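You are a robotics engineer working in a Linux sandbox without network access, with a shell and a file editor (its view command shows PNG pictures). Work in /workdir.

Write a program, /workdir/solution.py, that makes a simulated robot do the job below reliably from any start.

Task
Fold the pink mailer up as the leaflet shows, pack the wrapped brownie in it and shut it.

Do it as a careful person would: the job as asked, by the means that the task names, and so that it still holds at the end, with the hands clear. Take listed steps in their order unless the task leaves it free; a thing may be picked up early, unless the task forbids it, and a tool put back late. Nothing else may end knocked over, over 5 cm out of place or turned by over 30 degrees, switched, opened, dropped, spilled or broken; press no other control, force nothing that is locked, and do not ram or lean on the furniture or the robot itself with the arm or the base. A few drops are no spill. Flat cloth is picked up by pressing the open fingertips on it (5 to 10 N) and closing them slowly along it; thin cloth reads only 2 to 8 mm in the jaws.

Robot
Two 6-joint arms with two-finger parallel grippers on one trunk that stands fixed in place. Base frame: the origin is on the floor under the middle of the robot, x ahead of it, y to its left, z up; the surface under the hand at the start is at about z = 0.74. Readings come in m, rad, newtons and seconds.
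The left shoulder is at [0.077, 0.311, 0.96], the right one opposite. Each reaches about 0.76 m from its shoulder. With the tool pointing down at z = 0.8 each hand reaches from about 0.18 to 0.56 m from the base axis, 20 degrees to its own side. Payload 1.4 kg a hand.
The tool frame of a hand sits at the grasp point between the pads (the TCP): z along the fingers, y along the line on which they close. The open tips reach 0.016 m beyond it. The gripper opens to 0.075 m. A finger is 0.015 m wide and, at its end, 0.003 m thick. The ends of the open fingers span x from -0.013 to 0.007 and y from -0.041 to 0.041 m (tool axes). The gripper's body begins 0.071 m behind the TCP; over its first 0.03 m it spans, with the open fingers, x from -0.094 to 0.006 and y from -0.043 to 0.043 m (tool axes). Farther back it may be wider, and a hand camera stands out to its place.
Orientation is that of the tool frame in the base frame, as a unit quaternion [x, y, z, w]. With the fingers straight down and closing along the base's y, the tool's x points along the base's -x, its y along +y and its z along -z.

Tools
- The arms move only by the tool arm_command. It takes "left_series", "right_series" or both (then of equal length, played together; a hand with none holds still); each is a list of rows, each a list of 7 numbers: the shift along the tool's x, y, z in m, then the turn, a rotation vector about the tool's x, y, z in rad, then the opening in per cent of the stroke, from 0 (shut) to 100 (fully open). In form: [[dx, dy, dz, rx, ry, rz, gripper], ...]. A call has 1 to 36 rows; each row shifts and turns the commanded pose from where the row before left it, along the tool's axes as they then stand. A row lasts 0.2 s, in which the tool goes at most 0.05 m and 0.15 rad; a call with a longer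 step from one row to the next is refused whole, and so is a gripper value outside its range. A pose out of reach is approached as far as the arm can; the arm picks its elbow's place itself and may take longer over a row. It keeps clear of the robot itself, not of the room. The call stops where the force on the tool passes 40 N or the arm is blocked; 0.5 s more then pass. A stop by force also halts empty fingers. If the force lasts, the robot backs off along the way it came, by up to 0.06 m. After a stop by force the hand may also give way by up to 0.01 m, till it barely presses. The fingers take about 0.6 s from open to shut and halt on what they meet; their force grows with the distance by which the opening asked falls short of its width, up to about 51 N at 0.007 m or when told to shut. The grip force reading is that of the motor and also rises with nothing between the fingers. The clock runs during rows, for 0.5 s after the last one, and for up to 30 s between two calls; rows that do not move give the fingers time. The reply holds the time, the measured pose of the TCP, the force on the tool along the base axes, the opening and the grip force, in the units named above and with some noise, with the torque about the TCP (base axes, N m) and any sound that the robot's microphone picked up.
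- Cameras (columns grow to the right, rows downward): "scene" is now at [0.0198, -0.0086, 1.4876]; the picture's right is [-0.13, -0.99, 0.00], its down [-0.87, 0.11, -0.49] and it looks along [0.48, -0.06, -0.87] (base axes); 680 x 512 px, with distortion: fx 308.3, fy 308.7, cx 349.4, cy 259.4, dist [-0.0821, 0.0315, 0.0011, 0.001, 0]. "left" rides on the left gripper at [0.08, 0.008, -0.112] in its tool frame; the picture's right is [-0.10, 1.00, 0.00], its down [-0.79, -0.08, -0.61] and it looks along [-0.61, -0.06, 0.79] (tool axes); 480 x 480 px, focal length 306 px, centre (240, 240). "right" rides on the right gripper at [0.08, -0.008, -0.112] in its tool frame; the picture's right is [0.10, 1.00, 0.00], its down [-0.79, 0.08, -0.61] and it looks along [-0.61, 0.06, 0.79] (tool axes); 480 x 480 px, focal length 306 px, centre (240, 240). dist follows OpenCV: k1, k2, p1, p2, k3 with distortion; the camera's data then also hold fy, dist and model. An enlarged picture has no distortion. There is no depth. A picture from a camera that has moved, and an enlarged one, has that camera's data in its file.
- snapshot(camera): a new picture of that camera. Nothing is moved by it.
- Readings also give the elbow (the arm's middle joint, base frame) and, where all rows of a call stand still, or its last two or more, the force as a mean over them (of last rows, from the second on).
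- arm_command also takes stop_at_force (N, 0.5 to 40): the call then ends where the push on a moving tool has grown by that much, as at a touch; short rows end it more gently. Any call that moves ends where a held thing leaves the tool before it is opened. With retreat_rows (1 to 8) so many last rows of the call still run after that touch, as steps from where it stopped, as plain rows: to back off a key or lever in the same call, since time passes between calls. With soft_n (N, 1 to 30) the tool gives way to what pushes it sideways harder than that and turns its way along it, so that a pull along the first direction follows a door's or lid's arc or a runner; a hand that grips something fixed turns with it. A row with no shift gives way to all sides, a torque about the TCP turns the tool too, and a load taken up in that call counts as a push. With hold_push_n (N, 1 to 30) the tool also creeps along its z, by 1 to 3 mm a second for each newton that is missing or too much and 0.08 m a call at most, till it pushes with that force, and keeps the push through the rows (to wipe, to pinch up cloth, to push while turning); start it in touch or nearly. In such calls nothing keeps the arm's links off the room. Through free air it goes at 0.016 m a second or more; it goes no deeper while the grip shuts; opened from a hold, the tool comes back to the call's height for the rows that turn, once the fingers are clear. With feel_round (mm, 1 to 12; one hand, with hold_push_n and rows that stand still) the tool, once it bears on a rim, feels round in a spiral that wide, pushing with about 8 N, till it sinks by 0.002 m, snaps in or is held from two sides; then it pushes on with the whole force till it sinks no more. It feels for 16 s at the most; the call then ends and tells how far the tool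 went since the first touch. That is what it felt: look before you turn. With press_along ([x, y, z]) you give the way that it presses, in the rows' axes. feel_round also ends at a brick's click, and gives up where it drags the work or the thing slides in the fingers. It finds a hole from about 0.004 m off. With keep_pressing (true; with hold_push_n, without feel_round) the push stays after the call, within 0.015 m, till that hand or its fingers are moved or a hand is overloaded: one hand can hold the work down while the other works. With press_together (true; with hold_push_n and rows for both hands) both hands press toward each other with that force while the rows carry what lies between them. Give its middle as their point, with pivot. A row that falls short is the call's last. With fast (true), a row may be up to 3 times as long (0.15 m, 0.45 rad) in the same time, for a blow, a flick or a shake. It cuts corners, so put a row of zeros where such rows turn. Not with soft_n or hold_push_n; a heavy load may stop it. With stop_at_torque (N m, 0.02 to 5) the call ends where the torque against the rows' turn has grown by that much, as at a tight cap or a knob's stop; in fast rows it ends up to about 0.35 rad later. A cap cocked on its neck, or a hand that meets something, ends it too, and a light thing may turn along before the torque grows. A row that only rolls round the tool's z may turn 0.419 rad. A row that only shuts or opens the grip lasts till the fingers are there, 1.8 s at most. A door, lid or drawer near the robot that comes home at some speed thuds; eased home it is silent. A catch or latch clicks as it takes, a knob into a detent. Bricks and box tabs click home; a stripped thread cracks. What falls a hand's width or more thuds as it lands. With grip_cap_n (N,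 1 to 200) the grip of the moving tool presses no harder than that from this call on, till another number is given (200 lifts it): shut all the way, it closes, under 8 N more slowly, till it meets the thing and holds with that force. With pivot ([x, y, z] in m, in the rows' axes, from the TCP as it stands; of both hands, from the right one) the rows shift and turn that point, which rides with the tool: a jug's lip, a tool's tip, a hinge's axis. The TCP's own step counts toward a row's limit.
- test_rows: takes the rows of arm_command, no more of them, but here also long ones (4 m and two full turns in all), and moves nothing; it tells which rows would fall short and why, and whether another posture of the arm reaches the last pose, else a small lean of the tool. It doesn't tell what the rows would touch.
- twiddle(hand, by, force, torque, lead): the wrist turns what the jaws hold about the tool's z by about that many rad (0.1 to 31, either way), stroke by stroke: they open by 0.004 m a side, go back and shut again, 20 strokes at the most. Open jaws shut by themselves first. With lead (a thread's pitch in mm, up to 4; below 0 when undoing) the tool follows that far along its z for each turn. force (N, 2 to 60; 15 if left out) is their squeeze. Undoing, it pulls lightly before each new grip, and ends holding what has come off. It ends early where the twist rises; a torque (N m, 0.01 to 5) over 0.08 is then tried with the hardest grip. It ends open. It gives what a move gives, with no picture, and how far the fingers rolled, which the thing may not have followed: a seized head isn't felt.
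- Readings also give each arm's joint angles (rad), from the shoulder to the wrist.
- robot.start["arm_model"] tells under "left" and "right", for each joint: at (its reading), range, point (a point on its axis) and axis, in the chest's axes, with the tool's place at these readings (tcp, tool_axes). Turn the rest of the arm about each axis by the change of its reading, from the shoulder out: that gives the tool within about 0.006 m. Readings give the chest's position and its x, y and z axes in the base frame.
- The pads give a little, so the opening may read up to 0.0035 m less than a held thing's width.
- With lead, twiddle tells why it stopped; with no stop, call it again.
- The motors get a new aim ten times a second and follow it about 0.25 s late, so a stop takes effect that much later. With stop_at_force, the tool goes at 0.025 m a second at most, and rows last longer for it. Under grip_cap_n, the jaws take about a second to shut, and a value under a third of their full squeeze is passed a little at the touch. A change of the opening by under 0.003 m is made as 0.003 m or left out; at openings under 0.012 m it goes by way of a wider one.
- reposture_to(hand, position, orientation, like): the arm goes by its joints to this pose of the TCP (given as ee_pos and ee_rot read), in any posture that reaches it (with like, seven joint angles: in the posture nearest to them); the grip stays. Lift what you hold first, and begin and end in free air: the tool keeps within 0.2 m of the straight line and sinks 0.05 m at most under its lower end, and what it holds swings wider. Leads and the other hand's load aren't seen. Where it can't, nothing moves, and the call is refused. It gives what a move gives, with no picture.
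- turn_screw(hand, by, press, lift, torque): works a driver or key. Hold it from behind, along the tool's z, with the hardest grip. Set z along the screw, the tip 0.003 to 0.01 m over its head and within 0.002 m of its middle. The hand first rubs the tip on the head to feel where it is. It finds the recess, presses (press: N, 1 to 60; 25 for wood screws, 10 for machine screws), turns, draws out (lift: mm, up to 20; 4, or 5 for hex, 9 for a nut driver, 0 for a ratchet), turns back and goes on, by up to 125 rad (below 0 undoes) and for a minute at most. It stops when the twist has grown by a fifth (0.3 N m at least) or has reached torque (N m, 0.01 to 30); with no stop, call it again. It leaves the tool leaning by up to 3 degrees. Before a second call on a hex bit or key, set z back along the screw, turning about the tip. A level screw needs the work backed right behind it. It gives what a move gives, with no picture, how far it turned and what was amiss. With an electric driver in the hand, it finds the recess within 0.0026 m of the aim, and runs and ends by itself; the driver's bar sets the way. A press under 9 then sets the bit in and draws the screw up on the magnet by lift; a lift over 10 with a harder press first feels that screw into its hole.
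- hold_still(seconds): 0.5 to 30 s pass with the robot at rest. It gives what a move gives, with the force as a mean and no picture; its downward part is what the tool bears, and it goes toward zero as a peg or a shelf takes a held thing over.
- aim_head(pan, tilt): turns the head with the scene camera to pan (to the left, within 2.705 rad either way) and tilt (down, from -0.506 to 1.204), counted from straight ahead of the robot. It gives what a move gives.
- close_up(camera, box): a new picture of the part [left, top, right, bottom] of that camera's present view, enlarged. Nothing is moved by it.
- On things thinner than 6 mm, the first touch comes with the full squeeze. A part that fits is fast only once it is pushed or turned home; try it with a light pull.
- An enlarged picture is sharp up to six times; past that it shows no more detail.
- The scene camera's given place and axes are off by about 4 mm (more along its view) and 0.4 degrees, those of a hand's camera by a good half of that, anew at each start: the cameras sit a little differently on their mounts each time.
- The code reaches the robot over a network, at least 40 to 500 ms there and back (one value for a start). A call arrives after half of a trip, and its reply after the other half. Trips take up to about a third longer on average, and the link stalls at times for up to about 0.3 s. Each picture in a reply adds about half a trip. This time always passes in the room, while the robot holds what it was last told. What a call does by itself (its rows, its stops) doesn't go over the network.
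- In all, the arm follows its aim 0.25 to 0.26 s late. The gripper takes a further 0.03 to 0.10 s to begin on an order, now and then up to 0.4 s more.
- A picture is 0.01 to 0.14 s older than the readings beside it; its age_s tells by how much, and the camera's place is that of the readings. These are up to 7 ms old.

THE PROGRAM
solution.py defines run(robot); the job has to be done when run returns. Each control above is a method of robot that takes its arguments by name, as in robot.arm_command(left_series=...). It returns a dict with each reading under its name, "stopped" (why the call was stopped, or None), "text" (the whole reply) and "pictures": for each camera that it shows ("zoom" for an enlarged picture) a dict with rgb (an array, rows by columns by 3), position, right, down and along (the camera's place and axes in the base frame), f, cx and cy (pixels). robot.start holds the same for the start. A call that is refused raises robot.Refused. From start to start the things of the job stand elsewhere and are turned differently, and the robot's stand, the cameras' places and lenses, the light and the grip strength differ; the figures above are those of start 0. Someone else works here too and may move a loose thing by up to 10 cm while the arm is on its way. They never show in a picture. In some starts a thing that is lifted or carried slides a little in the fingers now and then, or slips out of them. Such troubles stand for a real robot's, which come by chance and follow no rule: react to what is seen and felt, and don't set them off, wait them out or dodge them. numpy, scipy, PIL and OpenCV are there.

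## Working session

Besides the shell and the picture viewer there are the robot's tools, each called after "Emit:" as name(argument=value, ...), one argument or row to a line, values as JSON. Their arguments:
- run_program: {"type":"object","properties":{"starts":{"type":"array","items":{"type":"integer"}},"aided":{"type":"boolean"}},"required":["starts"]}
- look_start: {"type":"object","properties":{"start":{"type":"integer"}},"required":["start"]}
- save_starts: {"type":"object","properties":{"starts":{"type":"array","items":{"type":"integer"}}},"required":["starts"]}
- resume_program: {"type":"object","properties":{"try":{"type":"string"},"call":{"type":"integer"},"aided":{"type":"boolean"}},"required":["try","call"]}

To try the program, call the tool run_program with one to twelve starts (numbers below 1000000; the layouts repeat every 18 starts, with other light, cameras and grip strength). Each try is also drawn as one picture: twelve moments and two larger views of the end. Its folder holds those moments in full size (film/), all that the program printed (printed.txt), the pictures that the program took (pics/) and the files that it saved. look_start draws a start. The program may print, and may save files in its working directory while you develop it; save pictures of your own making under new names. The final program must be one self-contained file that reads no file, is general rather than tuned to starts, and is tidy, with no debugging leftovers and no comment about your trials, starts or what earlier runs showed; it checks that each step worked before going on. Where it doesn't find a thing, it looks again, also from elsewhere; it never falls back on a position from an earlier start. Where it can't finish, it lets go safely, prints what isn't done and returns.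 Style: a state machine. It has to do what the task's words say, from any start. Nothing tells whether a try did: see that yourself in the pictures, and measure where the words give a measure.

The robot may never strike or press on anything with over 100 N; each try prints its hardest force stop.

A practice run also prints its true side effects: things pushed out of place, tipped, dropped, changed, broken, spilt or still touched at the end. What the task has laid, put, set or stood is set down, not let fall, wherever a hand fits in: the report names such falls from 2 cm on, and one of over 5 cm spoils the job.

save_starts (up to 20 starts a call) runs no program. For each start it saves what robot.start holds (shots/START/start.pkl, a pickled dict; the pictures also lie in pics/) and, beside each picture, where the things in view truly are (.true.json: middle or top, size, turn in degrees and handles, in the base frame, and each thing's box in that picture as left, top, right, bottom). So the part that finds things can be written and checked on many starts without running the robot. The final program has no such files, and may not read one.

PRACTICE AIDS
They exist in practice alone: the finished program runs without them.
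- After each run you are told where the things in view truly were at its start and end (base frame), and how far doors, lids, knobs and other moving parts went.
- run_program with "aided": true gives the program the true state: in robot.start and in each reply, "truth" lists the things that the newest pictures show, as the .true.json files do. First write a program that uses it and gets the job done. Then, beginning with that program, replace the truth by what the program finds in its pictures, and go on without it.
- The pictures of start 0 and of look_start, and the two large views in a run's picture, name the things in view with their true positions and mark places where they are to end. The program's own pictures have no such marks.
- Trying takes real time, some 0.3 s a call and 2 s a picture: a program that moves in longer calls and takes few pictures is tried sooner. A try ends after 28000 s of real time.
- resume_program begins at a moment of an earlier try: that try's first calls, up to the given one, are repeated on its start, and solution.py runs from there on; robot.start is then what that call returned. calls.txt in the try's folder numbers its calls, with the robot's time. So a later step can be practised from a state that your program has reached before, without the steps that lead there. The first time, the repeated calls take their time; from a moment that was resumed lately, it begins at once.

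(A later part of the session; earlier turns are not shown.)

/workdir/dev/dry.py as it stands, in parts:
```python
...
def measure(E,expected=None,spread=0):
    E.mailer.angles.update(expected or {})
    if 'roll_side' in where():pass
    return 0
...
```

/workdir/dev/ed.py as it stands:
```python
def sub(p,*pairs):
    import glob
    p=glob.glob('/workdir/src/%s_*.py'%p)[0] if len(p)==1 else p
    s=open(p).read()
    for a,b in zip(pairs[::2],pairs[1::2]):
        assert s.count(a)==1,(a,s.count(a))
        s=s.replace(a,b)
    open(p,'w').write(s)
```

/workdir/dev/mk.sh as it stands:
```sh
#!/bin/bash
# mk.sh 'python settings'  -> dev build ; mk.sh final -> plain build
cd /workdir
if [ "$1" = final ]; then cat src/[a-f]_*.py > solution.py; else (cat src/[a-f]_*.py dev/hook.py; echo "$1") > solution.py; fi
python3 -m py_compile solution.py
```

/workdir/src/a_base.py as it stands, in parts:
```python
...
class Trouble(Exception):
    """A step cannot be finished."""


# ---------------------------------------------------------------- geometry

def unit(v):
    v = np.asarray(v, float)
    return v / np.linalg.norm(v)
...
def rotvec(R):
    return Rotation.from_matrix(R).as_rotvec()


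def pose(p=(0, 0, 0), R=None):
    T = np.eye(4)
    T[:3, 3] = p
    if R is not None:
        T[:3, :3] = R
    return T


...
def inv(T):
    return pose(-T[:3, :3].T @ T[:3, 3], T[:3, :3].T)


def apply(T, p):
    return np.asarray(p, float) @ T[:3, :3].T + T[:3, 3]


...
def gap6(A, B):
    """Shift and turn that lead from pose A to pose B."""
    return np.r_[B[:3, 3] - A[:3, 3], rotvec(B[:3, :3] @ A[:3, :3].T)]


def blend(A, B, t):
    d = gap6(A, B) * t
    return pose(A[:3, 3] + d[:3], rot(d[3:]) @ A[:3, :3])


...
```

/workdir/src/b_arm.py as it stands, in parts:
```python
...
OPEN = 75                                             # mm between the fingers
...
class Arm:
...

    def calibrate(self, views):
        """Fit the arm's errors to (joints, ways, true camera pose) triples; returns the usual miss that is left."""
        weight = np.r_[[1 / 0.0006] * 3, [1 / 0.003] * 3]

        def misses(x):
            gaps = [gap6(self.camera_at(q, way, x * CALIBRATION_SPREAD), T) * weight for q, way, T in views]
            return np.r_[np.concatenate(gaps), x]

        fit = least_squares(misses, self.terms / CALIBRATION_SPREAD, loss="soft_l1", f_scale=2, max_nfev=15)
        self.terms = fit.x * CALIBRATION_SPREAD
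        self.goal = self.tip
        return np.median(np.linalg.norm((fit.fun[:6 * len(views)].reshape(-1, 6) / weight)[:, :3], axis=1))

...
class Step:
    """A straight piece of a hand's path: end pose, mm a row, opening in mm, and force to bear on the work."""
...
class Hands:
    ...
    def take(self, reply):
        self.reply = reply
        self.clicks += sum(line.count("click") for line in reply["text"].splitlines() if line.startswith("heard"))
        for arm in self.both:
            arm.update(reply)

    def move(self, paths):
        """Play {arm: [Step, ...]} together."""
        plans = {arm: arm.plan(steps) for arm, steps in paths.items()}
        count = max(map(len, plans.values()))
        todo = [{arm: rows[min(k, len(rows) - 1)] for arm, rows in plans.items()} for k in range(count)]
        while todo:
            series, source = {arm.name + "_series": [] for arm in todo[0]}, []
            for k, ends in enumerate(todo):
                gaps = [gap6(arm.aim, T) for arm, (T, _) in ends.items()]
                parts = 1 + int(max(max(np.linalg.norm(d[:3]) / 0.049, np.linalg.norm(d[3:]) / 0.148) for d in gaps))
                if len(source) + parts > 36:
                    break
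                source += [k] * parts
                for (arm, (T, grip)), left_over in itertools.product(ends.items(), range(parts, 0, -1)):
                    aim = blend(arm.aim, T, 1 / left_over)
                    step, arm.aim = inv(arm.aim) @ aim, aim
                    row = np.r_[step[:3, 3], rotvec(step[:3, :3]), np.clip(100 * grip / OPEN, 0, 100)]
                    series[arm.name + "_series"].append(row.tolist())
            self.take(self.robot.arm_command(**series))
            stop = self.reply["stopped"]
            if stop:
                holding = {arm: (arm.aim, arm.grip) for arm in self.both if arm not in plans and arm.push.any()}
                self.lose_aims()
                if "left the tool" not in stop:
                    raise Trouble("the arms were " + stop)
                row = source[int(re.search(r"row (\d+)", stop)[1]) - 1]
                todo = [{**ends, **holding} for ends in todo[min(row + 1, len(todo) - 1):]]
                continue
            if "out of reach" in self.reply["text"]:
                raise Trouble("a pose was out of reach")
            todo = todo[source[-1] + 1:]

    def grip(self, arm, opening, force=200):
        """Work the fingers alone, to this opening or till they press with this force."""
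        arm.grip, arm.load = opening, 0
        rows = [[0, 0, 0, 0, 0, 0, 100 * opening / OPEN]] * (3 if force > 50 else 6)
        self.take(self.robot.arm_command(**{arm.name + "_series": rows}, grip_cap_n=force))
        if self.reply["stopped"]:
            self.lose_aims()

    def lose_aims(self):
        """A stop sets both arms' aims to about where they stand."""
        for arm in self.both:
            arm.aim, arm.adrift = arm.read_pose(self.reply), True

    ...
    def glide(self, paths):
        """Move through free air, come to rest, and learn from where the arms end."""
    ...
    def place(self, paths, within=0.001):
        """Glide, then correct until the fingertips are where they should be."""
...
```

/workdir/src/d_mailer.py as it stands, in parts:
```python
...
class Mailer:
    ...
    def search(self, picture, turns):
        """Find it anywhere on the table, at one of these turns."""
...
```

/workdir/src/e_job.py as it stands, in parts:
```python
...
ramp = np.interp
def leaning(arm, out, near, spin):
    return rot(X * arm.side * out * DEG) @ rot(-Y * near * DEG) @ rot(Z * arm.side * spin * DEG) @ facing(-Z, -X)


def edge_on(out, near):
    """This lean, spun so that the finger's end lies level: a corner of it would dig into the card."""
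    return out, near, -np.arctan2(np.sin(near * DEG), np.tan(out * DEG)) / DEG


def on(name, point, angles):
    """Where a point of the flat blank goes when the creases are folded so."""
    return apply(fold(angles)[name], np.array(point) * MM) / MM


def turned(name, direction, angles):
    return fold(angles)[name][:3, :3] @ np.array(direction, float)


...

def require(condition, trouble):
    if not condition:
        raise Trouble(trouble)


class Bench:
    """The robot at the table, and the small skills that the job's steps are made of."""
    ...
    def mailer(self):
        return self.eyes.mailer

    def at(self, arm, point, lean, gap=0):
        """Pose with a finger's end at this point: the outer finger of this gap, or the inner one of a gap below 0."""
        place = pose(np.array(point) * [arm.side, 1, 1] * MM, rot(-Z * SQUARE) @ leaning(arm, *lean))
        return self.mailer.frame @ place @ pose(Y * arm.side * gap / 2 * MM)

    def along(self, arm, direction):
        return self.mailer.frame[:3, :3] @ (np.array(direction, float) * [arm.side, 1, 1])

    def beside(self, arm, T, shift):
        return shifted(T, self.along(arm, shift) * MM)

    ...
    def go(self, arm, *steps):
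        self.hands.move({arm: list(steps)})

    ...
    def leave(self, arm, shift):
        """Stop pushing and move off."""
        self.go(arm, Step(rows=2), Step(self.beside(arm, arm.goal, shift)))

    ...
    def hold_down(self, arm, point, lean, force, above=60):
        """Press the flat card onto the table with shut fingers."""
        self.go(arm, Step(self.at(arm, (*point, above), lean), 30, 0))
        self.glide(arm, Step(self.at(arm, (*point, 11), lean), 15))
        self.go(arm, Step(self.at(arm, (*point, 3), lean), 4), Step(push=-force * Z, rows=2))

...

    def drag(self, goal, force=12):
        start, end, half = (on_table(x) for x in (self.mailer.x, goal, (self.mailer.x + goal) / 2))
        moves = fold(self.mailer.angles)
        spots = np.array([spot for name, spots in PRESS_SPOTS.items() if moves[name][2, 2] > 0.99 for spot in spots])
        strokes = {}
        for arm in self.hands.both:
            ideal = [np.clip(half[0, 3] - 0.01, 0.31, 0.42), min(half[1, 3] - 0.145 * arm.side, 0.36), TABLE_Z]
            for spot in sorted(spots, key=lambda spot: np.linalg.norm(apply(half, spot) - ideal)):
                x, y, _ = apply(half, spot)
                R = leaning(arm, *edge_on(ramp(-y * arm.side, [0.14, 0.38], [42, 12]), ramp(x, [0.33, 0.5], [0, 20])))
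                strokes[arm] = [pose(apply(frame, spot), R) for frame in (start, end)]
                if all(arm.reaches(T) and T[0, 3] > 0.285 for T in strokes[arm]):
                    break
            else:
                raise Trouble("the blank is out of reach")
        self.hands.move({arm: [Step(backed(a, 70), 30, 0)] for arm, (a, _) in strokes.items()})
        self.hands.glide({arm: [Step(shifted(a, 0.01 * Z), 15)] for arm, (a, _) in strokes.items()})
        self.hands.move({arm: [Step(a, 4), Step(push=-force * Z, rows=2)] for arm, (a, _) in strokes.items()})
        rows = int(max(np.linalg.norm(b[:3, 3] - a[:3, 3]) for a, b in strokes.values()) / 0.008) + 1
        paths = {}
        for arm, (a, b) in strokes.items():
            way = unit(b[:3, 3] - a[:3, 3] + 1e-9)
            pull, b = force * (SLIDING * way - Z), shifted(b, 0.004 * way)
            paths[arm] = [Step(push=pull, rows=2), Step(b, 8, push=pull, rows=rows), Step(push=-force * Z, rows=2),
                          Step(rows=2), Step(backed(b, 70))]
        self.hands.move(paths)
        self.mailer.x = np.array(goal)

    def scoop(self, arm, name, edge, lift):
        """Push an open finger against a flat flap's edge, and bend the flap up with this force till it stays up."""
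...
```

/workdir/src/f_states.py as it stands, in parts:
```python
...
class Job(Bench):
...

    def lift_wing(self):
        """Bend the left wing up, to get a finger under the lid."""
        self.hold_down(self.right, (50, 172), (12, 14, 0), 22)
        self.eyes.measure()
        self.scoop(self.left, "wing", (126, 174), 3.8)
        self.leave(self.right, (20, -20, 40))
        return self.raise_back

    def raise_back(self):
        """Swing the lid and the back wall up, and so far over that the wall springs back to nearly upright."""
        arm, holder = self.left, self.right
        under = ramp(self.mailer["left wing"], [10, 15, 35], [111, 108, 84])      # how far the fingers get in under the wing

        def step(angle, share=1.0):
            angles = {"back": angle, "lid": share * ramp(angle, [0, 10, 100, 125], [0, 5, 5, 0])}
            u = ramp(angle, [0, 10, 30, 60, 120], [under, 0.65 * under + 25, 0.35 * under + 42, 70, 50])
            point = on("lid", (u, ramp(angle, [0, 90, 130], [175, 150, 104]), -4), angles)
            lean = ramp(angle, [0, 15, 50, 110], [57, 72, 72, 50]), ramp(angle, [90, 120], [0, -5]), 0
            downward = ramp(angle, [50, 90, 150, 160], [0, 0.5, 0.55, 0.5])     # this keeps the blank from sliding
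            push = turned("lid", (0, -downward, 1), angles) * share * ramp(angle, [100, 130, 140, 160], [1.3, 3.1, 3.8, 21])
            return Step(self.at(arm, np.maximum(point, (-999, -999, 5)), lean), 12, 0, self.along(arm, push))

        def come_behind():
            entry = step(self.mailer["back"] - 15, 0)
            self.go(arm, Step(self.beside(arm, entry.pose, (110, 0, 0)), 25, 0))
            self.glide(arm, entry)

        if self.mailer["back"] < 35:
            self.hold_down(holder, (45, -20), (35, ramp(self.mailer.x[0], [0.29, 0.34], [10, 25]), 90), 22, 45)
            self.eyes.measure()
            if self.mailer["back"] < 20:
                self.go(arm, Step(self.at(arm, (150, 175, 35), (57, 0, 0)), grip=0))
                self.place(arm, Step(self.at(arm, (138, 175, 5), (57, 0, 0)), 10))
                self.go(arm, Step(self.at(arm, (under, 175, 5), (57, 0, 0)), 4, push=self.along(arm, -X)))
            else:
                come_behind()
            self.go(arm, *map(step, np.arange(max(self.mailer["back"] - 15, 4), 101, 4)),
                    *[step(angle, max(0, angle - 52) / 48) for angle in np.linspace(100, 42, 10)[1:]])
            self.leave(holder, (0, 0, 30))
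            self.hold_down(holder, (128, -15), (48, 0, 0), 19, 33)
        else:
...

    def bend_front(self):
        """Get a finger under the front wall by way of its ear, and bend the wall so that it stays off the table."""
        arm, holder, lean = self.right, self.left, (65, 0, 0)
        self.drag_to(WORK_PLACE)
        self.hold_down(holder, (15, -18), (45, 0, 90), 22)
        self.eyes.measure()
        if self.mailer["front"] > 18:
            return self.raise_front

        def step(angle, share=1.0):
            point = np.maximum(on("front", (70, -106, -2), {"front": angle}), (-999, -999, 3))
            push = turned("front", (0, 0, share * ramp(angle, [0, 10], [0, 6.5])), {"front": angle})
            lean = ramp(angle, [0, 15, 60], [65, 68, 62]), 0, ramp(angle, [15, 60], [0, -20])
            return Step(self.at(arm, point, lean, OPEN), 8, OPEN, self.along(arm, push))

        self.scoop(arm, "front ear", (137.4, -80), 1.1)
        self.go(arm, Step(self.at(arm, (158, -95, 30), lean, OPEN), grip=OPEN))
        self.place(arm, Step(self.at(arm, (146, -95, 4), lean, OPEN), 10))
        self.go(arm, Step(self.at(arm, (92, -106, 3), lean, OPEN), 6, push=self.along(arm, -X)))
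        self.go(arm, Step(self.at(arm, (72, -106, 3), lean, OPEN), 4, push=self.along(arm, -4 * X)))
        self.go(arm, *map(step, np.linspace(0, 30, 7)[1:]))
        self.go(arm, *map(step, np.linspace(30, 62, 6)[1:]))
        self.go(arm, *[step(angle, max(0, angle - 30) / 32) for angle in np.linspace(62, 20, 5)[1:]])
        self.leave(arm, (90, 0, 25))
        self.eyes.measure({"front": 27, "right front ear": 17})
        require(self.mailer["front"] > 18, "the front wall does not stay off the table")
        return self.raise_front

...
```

```bash
cd /workdir && python3 - <<'E'
exec(open('dev/ed.py').read())
sub('a','''    """A step cannot be finished."""
''','''    """A step cannot be finished."""


def require(condition, trouble):
    if not condition:
        raise Trouble(trouble)
''')
sub('e','''def require(condition, trouble):
    if not condition:
        raise Trouble(trouble)


''','',
'''                x, y, _ = apply(half, spot)
                R = leaning(arm, *edge_on(ramp(-y * arm.side, [0.14, 0.38], [42, 12]), ramp(x, [0.33, 0.5], [0, 20])))
                strokes[arm] = [pose(apply(frame, spot), R) for frame in (start, end)]
''','''                strokes[arm] = [pressing(arm, apply(frame, spot)) for frame in (start, end)]
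''',
'''    def drag(self, goal, force=12):
''','''    def drag(self, goal, force=12):
        def pressing(arm, point):
            lean = ramp(-point[1] * arm.side, [0.14, 0.38], [42, 12]), ramp(point[0], [0.28, 0.34, 0.5], [-12, 0, 20])
            return pose(point, leaning(arm, *edge_on(*lean)))

''')
s=open('src/b_arm.py').read()
a=s.index('        while todo:');b=s.index('    def grip(self, arm, opening')
s=s[:a]+'''        while todo:
            series, played = {arm.name + "_series": [] for arm in todo[0]}, []
            for k, ends in enumerate(todo):
                gaps = [gap6(arm.aim, T) for arm, (T, _) in ends.items()]
                parts = 1 + int(max(max(np.linalg.norm(d[:3]) / 0.049, np.linalg.norm(d[3:]) / 0.148) for d in gaps))
                if len(played) + parts > 36:
                    break
                for left_over in range(parts, 0, -1):
                    for arm, (T, grip) in ends.items():
                        series[arm.name + "_series"].append(arm.row(blend(arm.aim, T, 1 / left_over), grip))
                    played.append((k, {arm: arm.aim for arm in ends}))
            self.take(self.robot.arm_command(**series))
            stop, short = self.reply["stopped"], re.search(r"out of reach.*?row (\\d+).*?short by ([\\d.]+)", self.reply["text"])
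            if stop:
                holding = {arm: (arm.aim, arm.grip) for arm in self.both if arm not in plans and arm.push.any()}
                self.lose_aims()
                require("left the tool" in stop, "the arms were " + stop)
                k, _ = played[int(re.search(r"row (\\d+)", stop)[1]) - 1]
                todo = [{**ends, **holding} for ends in todo[min(k + 1, len(todo) - 1):]]
                continue
            k, aims = played[int(short[1]) - 1 if short else -1]
            for arm, aim in aims.items():
                arm.aim, arm.adrift = aim, arm.adrift or bool(short)
            require(not short or float(short[2]) < 0.025, "a pose was out of reach")
            todo = todo[k + 1:]

'''+s[b:]
s=s.replace('''    def calibrate(self, views):
        """Fit the arm's errors''','''    def row(self, aim, grip):
        """The row of arm_command that takes the motors' aim there."""
        step, self.aim = inv(self.aim) @ aim, aim
        return np.r_[step[:3, 3], rotvec(step[:3, :3]), np.clip(100 * grip / OPEN, 0, 100)].tolist()

    def calibrate(self, views):
        """Fit the arm's errors''')
open('src/b_arm.py','w').write(s)
s=open('src/f_states.py').read()
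a=s.index('    def lift_wing(self):');b=s.index('    def bend_front(self):')
s=s[:a]+'''    def lift_wing(self):
        """Bend the left wing up, to get a finger under the lid."""
        self.hold_down(self.right, (50, 172), (12, 14, 0), 22)
        self.eyes.measure()
        self.scoop(self.left, "wing", (126, 174), 3.8)
        self.leave(self.right, (20, -20, 40))
        return self.lift_lid

    def lift_lid(self):
        """Slide an open finger under the wing and the lid, and bend the back wall so that it stays off the table."""
        arm, holder, lean = self.left, self.right, (70, 0, 0)

        def step(angle, force):
            angles = {"back": angle}
            point = on("lid", (60, ramp(angle, [0, 70], [175, 150]), -2), angles)
            return Step(self.at(arm, np.maximum(point, (-999, -999, 3)), lean, OPEN), 10, OPEN,
                        self.along(arm, turned("lid", (0, 0, force), angles)))

        self.hold_down(holder, (45, -20), (35, ramp(self.mailer.x[0], [0.29, 0.34], [10, 25]), 90), 22, 45)
        self.eyes.measure()
        self.go(arm, Step(self.at(arm, (150, 175, 30), lean, OPEN), grip=OPEN))
        self.place(arm, Step(self.at(arm, (136, 175, 3.5), lean, OPEN), 10))
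        self.go(arm, Step(self.at(arm, (100, 175, 3), lean, OPEN), 6, push=self.along(arm, -X)),
                Step(step(0, 0).pose, 4, push=self.along(arm, -2.5 * X)))
        self.go(arm, *[step(angle, 1.6) for angle in np.linspace(0, 72, 13)[1:]],
                *[step(angle, max(0, angle - 35) / 25) for angle in np.linspace(72, 18, 7)[1:]])
        self.leave(arm, (110, 0, 5))
        self.leave(holder, (0, 0, 30))
        self.eyes.measure({"back": 33})
        require(self.mailer["back"] > 22, "the lid did not come up")
        return self.raise_back

    def raise_back(self):
        """Swing the back wall so far over that it springs back to nearly upright."""
        arm, holder = self.left, self.right

        def step(angle, share=1.0):
            angles = {"back": angle, "lid": share * ramp(angle, [100, 125], [5, 0])}
            point = on("lid", (ramp(angle, [30, 120], [62, 50]), ramp(angle, [0, 90, 130], [185, 150, 104]), -4), angles)
            lean = ramp(angle, [0, 15, 50, 110], [57, 68, 72, 50]), ramp(angle, [90, 120], [0, -5]), 0
            downward = ramp(angle, [50, 90, 150, 160], [0, 0.5, 0.55, 0.5])     # this keeps the blank from sliding
            push = turned("lid", (0, -downward, 1), angles) * share * ramp(angle, [100, 130, 140, 160], [1.3, 3.1, 3.8, 21])
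            return Step(self.at(arm, point, lean), 12, 0, self.along(arm, push))

        self.hold_down(holder, (128, -15), (48, 0, 0), 19, 33)
        self.eyes.measure({"back": self.mailer["back"]})
        now = self.mailer["back"]
        entry = step(max(now - 14, 12), 0)
        self.go(arm, Step(self.beside(arm, entry.pose, (110, 0, 0)), 25, 0))
        self.glide(arm, entry)
        self.go(arm, *[step(angle, ramp(angle - now, [0, 30], [0, 1])) for angle in np.linspace(now - 7, 140, 22)[1:]])
        self.go(arm, *map(step, (147, 147, 153, 153, 160, 160, 160, 160)))
        self.go(arm, *[step(angle, ramp(angle, [75, 115], [0, 1])) for angle in np.linspace(160, 62, 18)[1:]])
        self.leave(arm, (110, 0, 0))
        self.leave(holder, (30, 0, 50))
        self.go(arm, Step(self.at(arm, (200, 0, 100), (45, 0, 0)), 30))
        self.eyes.measure({"back": 84, "left back ear": -18, "right back ear": -18})
        require(self.mailer["back"] > 70, "the back wall does not stay up")
        return self.bend_front

'''+s[b:]
open('src/f_states.py','w').write(s)
E
cat dev/dry.py; dev/mk.sh 'MAXSET=1'
```

```text
"""offline dry run of src on saved starts: IK, joint margins, plate, hand-hand clearance.  dry.py start... [-v] [-f]"""
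import sys,glob,pickle,os,traceback
exec(open('/workdir/dev/chk.py').read().split("if __name__")[0].replace('def on(','def on_(').replace('def lean(','def lean_(').replace('*lean(','*lean_('))
G={'__name__':'sol'};exec(compile(''.join(open(f).read() for f in sorted(glob.glob('/workdir/src/[a-f]_*.py'))),'solution.py','exec'),G)
FAST='-f' in sys.argv;VERB='-v' in sys.argv
def body(a,q,g):
    P=apply(a.tip_at(q,0),cloud(g)[::3]*MM)*1000;_,ax,pt=a.chain.forward(q);pt=pt*1000;c=[]
    for t in np.linspace(0,1,8):c.append([*(pt[2]+(pt[3]-pt[2])*t),35])
    for t in(0,18,34):c.append([*(pt[4]-a.side*ax[4]*t),33])
    c.append([*((pt[3]+pt[4])/2),35]);return np.r_[np.c_[P,np.zeros(len(P))],c]
def where():return '/'.join('%s:%d'%(f.name,f.lineno) for f in traceback.extract_stack()[:-2] if f.name not in('run','advance','go','glide','place','move','<module>') and 'solution' in f.filename)[-50:]
N=[0,0];J=[None]
def move(H,paths):
    N[0]+=1;tr={}
    for a,steps in paths.items():
        ma=a.motor_aim;L=[];a.motor_aim=lambda q,w,f:(L.append(q),ma(q,w,f))[1]
        try:rows=a.plan(steps)
        finally:del a.motor_aim
        tr[a]=[(q,g) for q,(_,g) in zip(L,rows)];a.q=a.planned;a.gap=a.grip if a.grip>3 and a.grip!=38 else a.gap
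    n=max(map(len,tr.values()));N[1]+=n;hh=pl=tb=999;jm=(9,0)
    if FAST:return
    for k in list(range(0,n,2))+[n-1]:
        S=[tr[a][min(k,len(tr[a])-1)] if a in tr else (a.q,a.grip) for a in H.both];A,B=[body(a,*x) for a,x in zip(H.both,S)]
        hh=min(hh,cKDTree(A[:-12,:3]).query(B[:-12,:3],distance_upper_bound=40)[0].min(),*[(np.linalg.norm(P[-12:,None,:3]-Q[None,:,:3],axis=2)-P[-12:,None,3]-Q[None,:,3]).min() for P,Q in((A,B),(B,A))])
        for W in(A,B):pl=min(pl,np.hypot(np.maximum(W[:,0]-150,0),np.maximum(np.maximum(W[:,2]-900,800-W[:,2]),0))[W[:,3]==0].min());tb=min(tb,(W[:,2]-W[:,3]).min()-740)
        for a,(q,g) in zip(H.both,S):
            m=np.minimum(q-a.chain.low,a.chain.high-q);jm=min(jm,(m.min(),a.name[0]+str(m.argmin()+1)))
    w=('hand%.0f '%hh if hh<25 else '')+('plate%.0f '%pl if pl<15 else '')+('table%.0f '%tb if tb<-6 else '')+('J%s:%.2f'%jm[::-1] if jm[0]<.08 else '')
    if w:print('  ',where(),w)
def grip(H,a,op,force=200):
    a.grip=op;w=where();a.gap=op
    if op==38:a.gap=52
    if op==0:a.gap=9.5 if 'lock' in w else 6.5 if 'squeeze' in w else 2.6
    if 'lock' in w:H.clicks+=1
def measure(E,expected=None,spread=0):
    E.mailer.angles.update(expected or {})
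    if 'roll_side' in where():pass
    return 0
class R:
    Refused=KeyError
def near(E,x,half=0):E.brownie=np.array(x);return True
G['Hands'].move=move;G['Hands'].grip=grip;G['Hands'].place=G['Hands'].glide;G['Hands'].anchor=lambda *a:None;G['Arm'].learn=lambda s:None
E=G['Eyes'];E.measure=measure;E.find_brownie=lambda E:True;E.brownie_near=near;E.snapshot=lambda E:None
def cal(J,arms,views):
    for a in arms:a.known=len(views)
    return True
G['Bench'].calibrate=cal
for s in [int(a) for a in sys.argv[1:] if a[0]!='-']:
    r=R();r.start=pickle.load(open('/workdir/shots/%d/start.pkl'%s,'rb'));N[:]=0,0
    T=json.load(open('/workdir/shots/%d/pics/000_scene.true.json'%s));T={t['name']:t for t in (T if isinstance(T,list) else T['things'])}
    j=G['Job'](r);j.park(*j.hands.both);e=j.eyes;e.view=G['Picture'](r.start['pictures']['scene']);m,b=T['pink mailer'],T['wrapped brownie']
    e.mailer.x=np.r_[m['centre'][:2],m['yaw']*DEG];e.brownie=np.r_[b['centre'][:2],b['yaw']*DEG];e.map_table()
    if not FAST or True:e.table.clear|=cv2.dilate(e.table.plan.show(1-e.view.free),np.ones((15,15)))>0
    print('start',s,m['centre'],m['yaw'],b['centre'],b['yaw']);j.state=j.clear_brownie
    try:
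        while j.state:
            n=j.state.__name__;j.state=j.state()
            if VERB or n in('clear_brownie','square_up'):print('  ',n,N,e.mailer.x*[1e3,1e3,1/DEG],e.brownie*[1e3,1e3,1/DEG])
    except G['Trouble'] as t:print('  TROUBLE',t,[(f.name,f.lineno) for f in traceback.extract_tb(sys.exc_info()[2]) if 'solution' in f.filename])
```

```bash
cd /workdir && OMP_NUM_THREADS=1 python3 dev/dry.py 3 2>&1 | cut -c1-130 | head -30
```

```text
start 3 [0.302, 0.141, 0.741] -56.0 [0.418, -0.154, 0.754] -139.0
   clear_brownie [1, 5] [302. 141. -56.] [ 418. -154. -139.]
   clear_brownie [9, 79] [302. 141. -56.] [ 500. -210.  -90.]
   square_up [18, 179] [291.   0. -90.] [ 500. -210.  -90.]
   raise_front:1409 hand4 
   raise_front:1410 hand4 
   raise_front:1411 hand14 
   raise_front:1413 hand18 
   raise_front:1415/leave:927 hand18 
   fold_left_ears:1424/pinch:955 hand16 
   fold_left_ears:1425 hand11 
   fold_left_ears:1426/let_go:931 hand11 
   fold_left_ears:1426/let_go:933 hand15 
   fold_left_side:1485/roll_side:1122 hand-5 
   fold_left_side:1485/roll_side:1123 hand4 
   fold_left_side:1486/lock_side:1130 hand16 
   fold_left_side:1486/lock_side:1133 hand25 
   fold_left_side:1486/lock_side:1134 hand25 
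   fold_left_side:1488 hand25 
   fold_left_side:1489/let_go:931 hand25 
   fold_left_side:1489/let_go:933 hand25 plate10 
   fold_right_side:1497 plate10 
   fold_right_side:1500/roll_side:1122 hand-12 
   fold_right_side:1500/roll_side:1123 hand-1 
   fold_right_side:1501/lock_side:1130 hand12 
   fold_right_side:1501/lock_side:1133 hand22 
   fold_right_side:1501/lock_side:1134 hand22 
   fold_right_side:1503/let_go:931 hand22 
   fold_right_side:1503/let_go:933 hand22 
The brownie is packed and the mailer is shut.
```

Emit:
run_program(
  starts=[0,1,2,3],
  aided=true,
)

```text
start 0: the program ran to its end; ended at 970 s after 373 calls; force stops 0; side effects: none; picture: runs/068_start0/film.png
truly, at the start (base frame, m): pink mailer middle [0.442, 0.072, 0.741], turned -61.0 degrees; wrapped brownie middle [0.462, -0.224, 0.754], turned -48.0 degrees; pink mailer inside top [0.445, 0.074, 0.743], turned -61.0 degrees; pink mailer right front ear middle [0.421, -0.065, 0.741], turned to -0.0 degrees (shut 90.0, open 0.0); pink mailer front wall middle [0.367, 0.031, 0.741], turned to 0.0 degrees (shut 90.0, open 0.0); pink mailer left inner wall middle [0.354, 0.231, 0.741], turned to 0.0 degrees (shut 90.0, open 0.0); pink mailer right outer wall middle [0.498, -0.031, 0.741], turned to -0.0 degrees (shut 90.0, open 0.0); pink mailer right wall top middle [0.514, -0.059, 0.741], turned to 0.0 degrees (shut 90.0, open 0.0); pink mailer right inner wall middle [0.529, -0.087, 0.741], turned to 0.0 degrees (shut 90.0, open 0.0); pink mailer left wall top middle [0.37, 0.203, 0.741], turned to 0.0 degrees (shut 90.0, open 0.0); pink mailer left front ear middle [0.315, 0.128, 0.741], turned to -0.0 degrees (shut 90.0, open 0.0); pink mailer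 left outer wall middle [0.385, 0.175, 0.741], turned to -0.0 degrees (shut 90.0, open 0.0); pink mailer left back ear middle [0.463, 0.209, 0.741], turned to 0.0 degrees (shut 90.0, open 0.0); pink mailer right back ear middle [0.568, 0.016, 0.741], turned to 0.0 degrees (shut 90.0, open 0.0); pink mailer left lid wing middle [0.544, 0.24, 0.741], turned to 0.0 degrees (shut 90.0, open 0.0); pink mailer back wall middle [0.517, 0.113, 0.741], turned to -0.0 degrees (shut 90.0, open 0.0)
truly, at the end (base frame, m): pink mailer middle [0.411, -0.005, 0.741], turned -87.0 degrees; wrapped brownie middle [0.429, -0.002, 0.757], turned -91.0 degrees; pink mailer inside top [0.415, -0.005, 0.743], turned -87.0 degrees; pink mailer left wall top middle [0.407, 0.08, 0.8], turned to 82.1 degrees (shut 90.0, open 0.0); pink mailer left lid wing middle [0.406, 0.067, 0.816], turned to 103.2 degrees (shut 90.0, open 0.0); pink mailer right wall top middle [0.415, -0.09, 0.8], turned to 84.0 degrees (shut 90.0, open 0.0); pink mailer left front ear middle [0.376, 0.079, 0.769], turned to 89.5 degrees (shut 90.0, open 0.0); pink mailer right lid wing middle [0.413, -0.077, 0.816], turned to 103.2 degrees (shut 90.0, open 0.0); pink mailer right front ear middle [0.384, -0.091, 0.769], turned to 89.5 degrees (shut 90.0, open 0.0); pink mailer left outer wall middle [0.407, 0.084, 0.771], turned to 89.6 degrees (shut 90.0, open 0.0); pink mailer left inner wall middle [0.407, 0.077, 0.772], turned to 97.1 degrees (shut 90.0, open 0.0); pink mailer right outer wall middle [0.415, -0.093, 0.771], turned to 89.6 degrees (shut 90.0, open 0.0); pink mailer right inner wall middle [0.415, -0.086, 0.772], turned to 95.2 degrees (shut 90.0, open 0.0); pink mailer left back ear middle [0.438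, 0.082, 0.769], turned to 89.5 degrees (shut 90.0, open 0.0); pink mailer tuck flap middle [0.355, -0.008, 0.857], turned to 55.6 degrees (shut 90.0, open 0.0); pink mailer right back ear middle [0.446, -0.088, 0.769], turned to 89.5 degrees (shut 90.0, open 0.0)
truly, parts that move: pink mailer right front ear turns from 90 (shut) to 0 (open) degrees: -0 at the start, -0 to 172 on the way, 89.5 at the end; pink mailer front wall turns from 90 (shut) to 0 (open) degrees: 0 at the start, 0 to 91.4 on the way, 90.9 at the end; pink mailer left inner wall turns from 90 (shut) to 0 (open) degrees: 0 at the start, -0.1 to 111 on the way, 97.1 at the end; pink mailer right outer wall turns from 90 (shut) to 0 (open) degrees: -0 at the start, -0.1 to 90.4 on the way, 89.6 at the end; pink mailer right wall top turns from 90 (shut) to 0 (open) degrees: 0 at the start, 0 to 98.5 on the way, 84 at the end; pink mailer right inner wall turns from 90 (shut) to 0 (open) degrees: 0 at the start, 0 to 106.8 on the way, 95.2 at the end; pink mailer left wall top turns from 90 (shut) to 0 (open) degrees: 0 at the start, 0 to 96.8 on the way, 82.1 at the end; pink mailer left front ear turns from 90 (shut) to 0 (open) degrees: -0 at the start, -0 to 172 on the way, 89.5 at the end
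The brownie is packed and the mailer is shut.
find_thin@0 clear_bro@10 clear_bro@24 square_up@45 lift_wing@96 lift_lid@107 raise_bac@120 bend_fron@134 raise_fro@164 fold_left@173 fold_righ@194 hold_ears@206 fold_left@234 fold_righ@267 pack@294 fold_wing@316 shut_lid@338 check_shu@369 373

start 1: the program ran to its end; ended at 330 s after 141 calls; force stops 0; side effects: mailer right side is still touched; picture: runs/068_start1/film.png
truly, at the start (base frame, m): pink mailer middle [0.492, 0.169, 0.741], turned -133.0 degrees; wrapped brownie middle [0.389, -0.106, 0.754], turned 154.0 degrees; pink mailer inside top [0.494, 0.166, 0.743], turned -133.0 degrees; pink mailer right front ear middle [0.355, 0.147, 0.741], turned to -0.0 degrees (shut 90.0, open 0.0); pink mailer right inner wall middle [0.367, 0.037, 0.741], turned to 0.0 degrees (shut 90.0, open 0.0); pink mailer front wall middle [0.43, 0.228, 0.741], turned to 0.0 degrees (shut 90.0, open 0.0); pink mailer right wall top middle [0.389, 0.06, 0.741], turned to 0.0 degrees (shut 90.0, open 0.0); pink mailer right outer wall middle [0.411, 0.084, 0.741], turned to -0.0 degrees (shut 90.0, open 0.0); pink mailer right back ear middle [0.477, 0.032, 0.741], turned to 0.0 degrees (shut 90.0, open 0.0); pink mailer left front ear middle [0.506, 0.307, 0.741], turned to -0.0 degrees (shut 90.0, open 0.0); pink mailer right lid wing middle [0.548, -0.019, 0.741], turned to 0.0 degrees (shut 90.0, open 0.0); pink mailer left outer wall middle [0.572, 0.255, 0.741], turned to -0.0 degrees (shut 90.0, open 0.0); pink mailer back wall middle [0.554, 0.11, 0.741], turned to -0.0 degrees (shut 90.0, open 0.0); pink mailer left wall top middle [0.595, 0.278, 0.741], turned to 0.0 degrees (shut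 90.0, open 0.0); pink mailer left inner wall middle [0.616, 0.301, 0.741], turned to 0.0 degrees (shut 90.0, open 0.0); pink mailer left back ear middle [0.628, 0.191, 0.741], turned to 0.0 degrees (shut 90.0, open 0.0)
truly, at the end (base frame, m): pink mailer middle [0.33, -0.005, 0.741], turned -93.0 degrees; wrapped brownie middle [0.51, -0.215, 0.754], turned 90.0 degrees; pink mailer inside top [0.334, -0.006, 0.743], turned -93.0 degrees; pink mailer right wall top middle [0.322, -0.155, 0.741], turned to 0.6 degrees (shut 90.0, open 0.0); pink mailer right outer wall middle [0.324, -0.123, 0.741], turned to -0.1 degrees (shut 90.0, open 0.0); pink mailer right inner wall middle [0.321, -0.187, 0.742], turned to -0.0 degrees (shut 90.0, open 0.0); pink mailer right front ear middle [0.24, -0.111, 0.742], turned to 0.1 degrees (shut 90.0, open 0.0); pink mailer left lid wing middle [0.492, 0.084, 0.794], turned to 19.9 degrees (shut 90.0, open 0.0); pink mailer right back ear middle [0.406, -0.119, 0.753], turned to 0.2 degrees (shut 90.0, open 0.0); pink mailer left back ear middle [0.417, 0.1, 0.753], turned to 0.2 degrees (shut 90.0, open 0.0); pink mailer front wall middle [0.245, -0.001, 0.742], turned to 0.1 degrees (shut 90.0, open 0.0); pink mailer back wall middle [0.413, -0.01, 0.753], turned to 23.5 degrees (shut 90.0, open 0.0); pink mailer lid middle [0.489, -0.013, 0.787], turned to 0.3 degrees (shut 90.0, open 0.0); pink mailer left inner wall middle [0.338, 0.176, 0.742], turned to -0.0 degrees (shut 90.0, open 0.0); pink mailer left wall top middle [0.337, 0.144, 0.742], turned to 0.8 degrees (shut 90.0, open 0.0); pink mailer right lid wing middle [0.485, -0.111, 0.787], turned to 0.4 degrees (shut 90.0, open 0.0)
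truly, parts that move: pink mailer right front ear turns from 90 (shut) to 0 (open) degrees: -0 at the start, -0 to 0.2 on the way, 0.1 at the end; pink mailer right inner wall turns from 90 (shut) to 0 (open) degrees: 0 at the start, 0 to 0 on the way, -0 at the end; pink mailer front wall turns from 90 (shut) to 0 (open) degrees: 0 at the start, 0 to 0.1 on the way, 0.1 at the end; pink mailer right wall top turns from 90 (shut) to 0 (open) degrees: 0 at the start, 0 to 0.6 on the way, 0.6 at the end; pink mailer right outer wall turns from 90 (shut) to 0 (open) degrees: -0 at the start, -0.1 to -0 on the way, -0.1 at the end; pink mailer right back ear turns from 90 (shut) to 0 (open) degrees: 0 at the start, 0 to 0.2 on the way, 0.2 at the end; pink mailer left front ear turns from 90 (shut) to 0 (open) degrees: -0 at the start, -0.1 to 0.1 on the way, 0.1 at the end; pink mailer right lid wing turns from 90 (shut) to 0 (open) degrees: 0 at the start, 0 to 0.4 on the way, 0.4 at the end
raise_back: the left hand cannot reach [0.5 0.2 0.8]
find_thin@0 clear_bro@10 clear_bro@22 square_up@43 lift_wing@110 lift_lid@123 raise_bac@137 recover@141 141

start 2: the program ran to its end; ended at 427 s after 184 calls; force stops 1, the hardest at 40 N; side effects: mailer is still touched; mailer front is still touched; picture: runs/068_start2/film.png
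truly, at the start (base frame, m): pink mailer middle [0.346, -0.044, 0.741], turned -30.0 degrees; wrapped brownie middle [0.451, -0.24, 0.754], turned 140.0 degrees; pink mailer inside top [0.348, -0.04, 0.743], turned -30.0 degrees; pink mailer left back ear middle [0.293, 0.084, 0.741], turned to 0.0 degrees (shut 90.0, open 0.0); pink mailer left outer wall middle [0.244, 0.015, 0.741], turned to -0.0 degrees (shut 90.0, open 0.0); pink mailer left wall top middle [0.216, 0.032, 0.741], turned to -0.0 degrees (shut 90.0, open 0.0); pink mailer right front ear middle [0.398, -0.172, 0.741], turned to -0.0 degrees (shut 90.0, open 0.0); pink mailer left inner wall middle [0.189, 0.048, 0.741], turned to 0.0 degrees (shut 90.0, open 0.0); pink mailer front wall middle [0.303, -0.117, 0.741], turned to 0.0 degrees (shut 90.0, open 0.0); pink mailer left lid wing middle [0.347, 0.153, 0.741], turned to 0.0 degrees (shut 90.0, open 0.0); pink mailer back wall middle [0.389, 0.03, 0.741], turned to -0.0 degrees (shut 90.0, open 0.0); pink mailer left front ear middle [0.208, -0.061, 0.741], turned to -0.0 degrees (shut 90.0, open 0.0); pink mailer right outer wall middle [0.447, -0.103, 0.741], turned to -0.0 degrees (shut 90.0, open 0.0); pink mailer right wall top middle [0.475, -0.119, 0.741], turned to 0.0 degrees (shut 90.0, open 0.0); pink mailer lid middle [0.431, 0.103, 0.741], turned to -0.0 degrees (shut 90.0, open 0.0); pink mailer right inner wall middle [0.503, -0.135, 0.741], turned to 0.0 degrees (shut 90.0, open 0.0)
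truly, at the end (base frame, m): pink mailer middle [0.393, 0.0, 0.741], turned -89.0 degrees; wrapped brownie middle [0.552, -0.261, 0.754], turned 90.0 degrees; pink mailer inside top [0.397, 0.001, 0.743], turned -89.0 degrees; pink mailer front wall middle [0.313, -0.001, 0.758], turned to 34.3 degrees (shut 90.0, open 0.0); pink mailer right front ear middle [0.321, -0.109, 0.764], turned to 20.4 degrees (shut 90.0, open 0.0); pink mailer back wall middle [0.456, 0.002, 0.77], turned to 77.2 degrees (shut 90.0, open 0.0); pink mailer left outer wall middle [0.391, 0.118, 0.742], turned to 0.7 degrees (shut 90.0, open 0.0); pink mailer left front ear middle [0.312, 0.109, 0.757], turned to 0.2 degrees (shut 90.0, open 0.0); pink mailer right outer wall middle [0.396, -0.117, 0.742], turned to 0.0 degrees (shut 90.0, open 0.0); pink mailer left back ear middle [0.458, 0.111, 0.768], turned to -10.1 degrees (shut 90.0, open 0.0); pink mailer left wall top middle [0.39, 0.15, 0.742], turned to 1.0 degrees (shut 90.0, open 0.0); pink mailer right wall top middle [0.396, -0.149, 0.742], turned to 0.6 degrees (shut 90.0, open 0.0); pink mailer lid middle [0.474, 0.002, 0.852], turned to 0.8 degrees (shut 90.0, open 0.0); pink mailer left lid wing middle [0.464, 0.099, 0.854], turned to 22.3 degrees (shut 90.0, open 0.0); pink mailer right back ear middle [0.462, -0.108, 0.768], turned to -10.1 degrees (shut 90.0, open 0.0); pink mailer right inner wall middle [0.397, -0.181, 0.742], turned to -0.0 degrees (shut 90.0, open 0.0)
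truly, parts that move: pink mailer left back ear turns from 90 (shut) to 0 (open) degrees: 0 at the start, -20.4 to 0.3 on the way, -10.1 at the end; pink mailer left outer wall turns from 90 (shut) to 0 (open) degrees: -0 at the start, -0.1 to 0.7 on the way, 0.7 at the end; pink mailer left wall top turns from 90 (shut) to 0 (open) degrees: -0 at the start, -0 to 1.2 on the way, 1 at the end; pink mailer right front ear turns from 90 (shut) to 0 (open) degrees: -0 at the start, -0 to 45.3 on the way, 20.4 at the end; pink mailer left inner wall turns from 90 (shut) to 0 (open) degrees: 0 at the start, 0 to 0 on the way, -0 at the end; pink mailer front wall turns from 90 (shut) to 0 (open) degrees: 0 at the start, 0 to 66.7 on the way, 34.3 at the end; pink mailer left lid wing turns from 90 (shut) to 0 (open) degrees: 0 at the start, 0 to 47.2 on the way, 22.3 at the end; pink mailer back wall turns from 90 (shut) to 0 (open) degrees: -0 at the start, -0.1 to 146.9 on the way, 77.2 at the end
raise_front: the arms were stopped in row 6 (left hand): the force on the tool passed its limit at 40 N (the readings are from after the stop); the commanded pose is now the measured one
find_thin@0 clear_bro@10 clear_bro@24 square_up@45 lift_wing@106 lift_lid@120 raise_bac@135 bend_fron@149 raise_fro@181 recover@184 184

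start 3: the program ran to its end; ended at 425 s after 175 calls; force stops 1, the hardest at 40 N; side effects: mailer is still touched; mailer front is still touched; picture: runs/068_start3/film.png
truly, at the start (base frame, m): pink mailer middle [0.302, 0.141, 0.741], turned -56.0 degrees; wrapped brownie middle [0.418, -0.154, 0.754], turned -139.0 degrees; pink mailer inside top [0.306, 0.143, 0.743], turned -56.0 degrees; pink mailer left lid wing middle [0.388, 0.318, 0.741], turned to 0.0 degrees (shut 90.0, open 0.0); pink mailer left back ear middle [0.31, 0.279, 0.741], turned to 0.0 degrees (shut 90.0, open 0.0); pink mailer lid middle [0.442, 0.236, 0.741], turned to -0.0 degrees (shut 90.0, open 0.0); pink mailer back wall middle [0.373, 0.189, 0.741], turned to -0.0 degrees (shut 90.0, open 0.0); pink mailer tuck flap middle [0.508, 0.281, 0.741], turned to -0.0 degrees (shut 90.0, open 0.0); pink mailer left outer wall middle [0.236, 0.238, 0.741], turned to -0.0 degrees (shut 90.0, open 0.0); pink mailer left wall top middle [0.218, 0.264, 0.741], turned to 0.0 degrees (shut 90.0, open 0.0); pink mailer left inner wall middle [0.2, 0.291, 0.741], turned to 0.0 degrees (shut 90.0, open 0.0); pink mailer right lid wing middle [0.498, 0.156, 0.741], turned to 0.0 degrees (shut 90.0, open 0.0); pink mailer right back ear middle [0.434, 0.097, 0.741], turned to 0.0 degrees (shut 90.0, open 0.0); pink mailer left front ear middle [0.171, 0.184, 0.741], turned to -0.0 degrees (shut 90.0, open 0.0); pink mailer front wall middle [0.232, 0.093, 0.741], turned to 0.0 degrees (shut 90.0, open 0.0); pink mailer right outer wall middle [0.369, 0.044, 0.741], turned to -0.0 degrees (shut 90.0, open 0.0)
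truly, at the end (base frame, m): pink mailer middle [0.392, -0.001, 0.741], turned -88.0 degrees; wrapped brownie middle [0.5, -0.206, 0.754], turned -92.0 degrees; pink mailer inside top [0.396, -0.001, 0.743], turned -88.0 degrees; pink mailer front wall middle [0.312, -0.003, 0.759], turned to 36.7 degrees (shut 90.0, open 0.0); pink mailer right front ear middle [0.322, -0.111, 0.766], turned to 23.6 degrees (shut 90.0, open 0.0); pink mailer back wall middle [0.456, 0.001, 0.77], turned to 75.1 degrees (shut 90.0, open 0.0); pink mailer left outer wall middle [0.389, 0.116, 0.742], turned to 0.9 degrees (shut 90.0, open 0.0); pink mailer left front ear middle [0.31, 0.107, 0.758], turned to 0.1 degrees (shut 90.0, open 0.0); pink mailer right outer wall middle [0.395, -0.118, 0.742], turned to 0.0 degrees (shut 90.0, open 0.0); pink mailer left back ear middle [0.457, 0.11, 0.767], turned to -10.6 degrees (shut 90.0, open 0.0); pink mailer left wall top middle [0.388, 0.149, 0.742], turned to 1.0 degrees (shut 90.0, open 0.0); pink mailer right wall top middle [0.396, -0.151, 0.742], turned to 1.1 degrees (shut 90.0, open 0.0); pink mailer lid middle [0.477, 0.001, 0.851], turned to 0.1 degrees (shut 90.0, open 0.0); pink mailer left lid wing middle [0.466, 0.097, 0.854], turned to 26.0 degrees (shut 90.0, open 0.0); pink mailer left inner wall middle [0.387, 0.181, 0.743], turned to -0.0 degrees (shut 90.0, open 0.0); pink mailer right inner wall middle [0.397, -0.183, 0.742], turned to -0.0 degrees (shut 90.0, open 0.0)
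truly, parts that move: pink mailer left lid wing turns from 90 (shut) to 0 (open) degrees: 0 at the start, 0 to 54.9 on the way, 26 at the end; pink mailer left back ear turns from 90 (shut) to 0 (open) degrees: 0 at the start, -20.5 to 0.1 on the way, -10.6 at the end; pink mailer lid turns from 90 (shut) to 0 (open) degrees: -0 at the start, -0.5 to 1.4 on the way, 0.1 at the end; pink mailer back wall turns from 90 (shut) to 0 (open) degrees: -0 at the start, -0.1 to 146.9 on the way, 75.1 at the end; pink mailer tuck flap turns from 90 (shut) to 0 (open) degrees: -0 at the start, -1.5 to 0.2 on the way, -1.1 at the end; pink mailer left outer wall turns from 90 (shut) to 0 (open) degrees: -0 at the start, -0.1 to 0.9 on the way, 0.9 at the end; pink mailer left wall top turns from 90 (shut) to 0 (open) degrees: 0 at the start, 0 to 1.2 on the way, 1 at the end; pink mailer left inner wall turns from 90 (shut) to 0 (open) degrees: 0 at the start, 0 to 0 on the way, -0 at the end
raise_front: the arms were stopped in row 6 (left hand): the force on the tool passed its limit at 40 N (the readings are from after the stop); the commanded pose is now the measured one
find_thin@0 clear_bro@10 clear_bro@24 square_up@45 lift_wing@96 lift_lid@110 raise_bac@125 bend_fron@139 raise_fro@172 recover@175 175
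```

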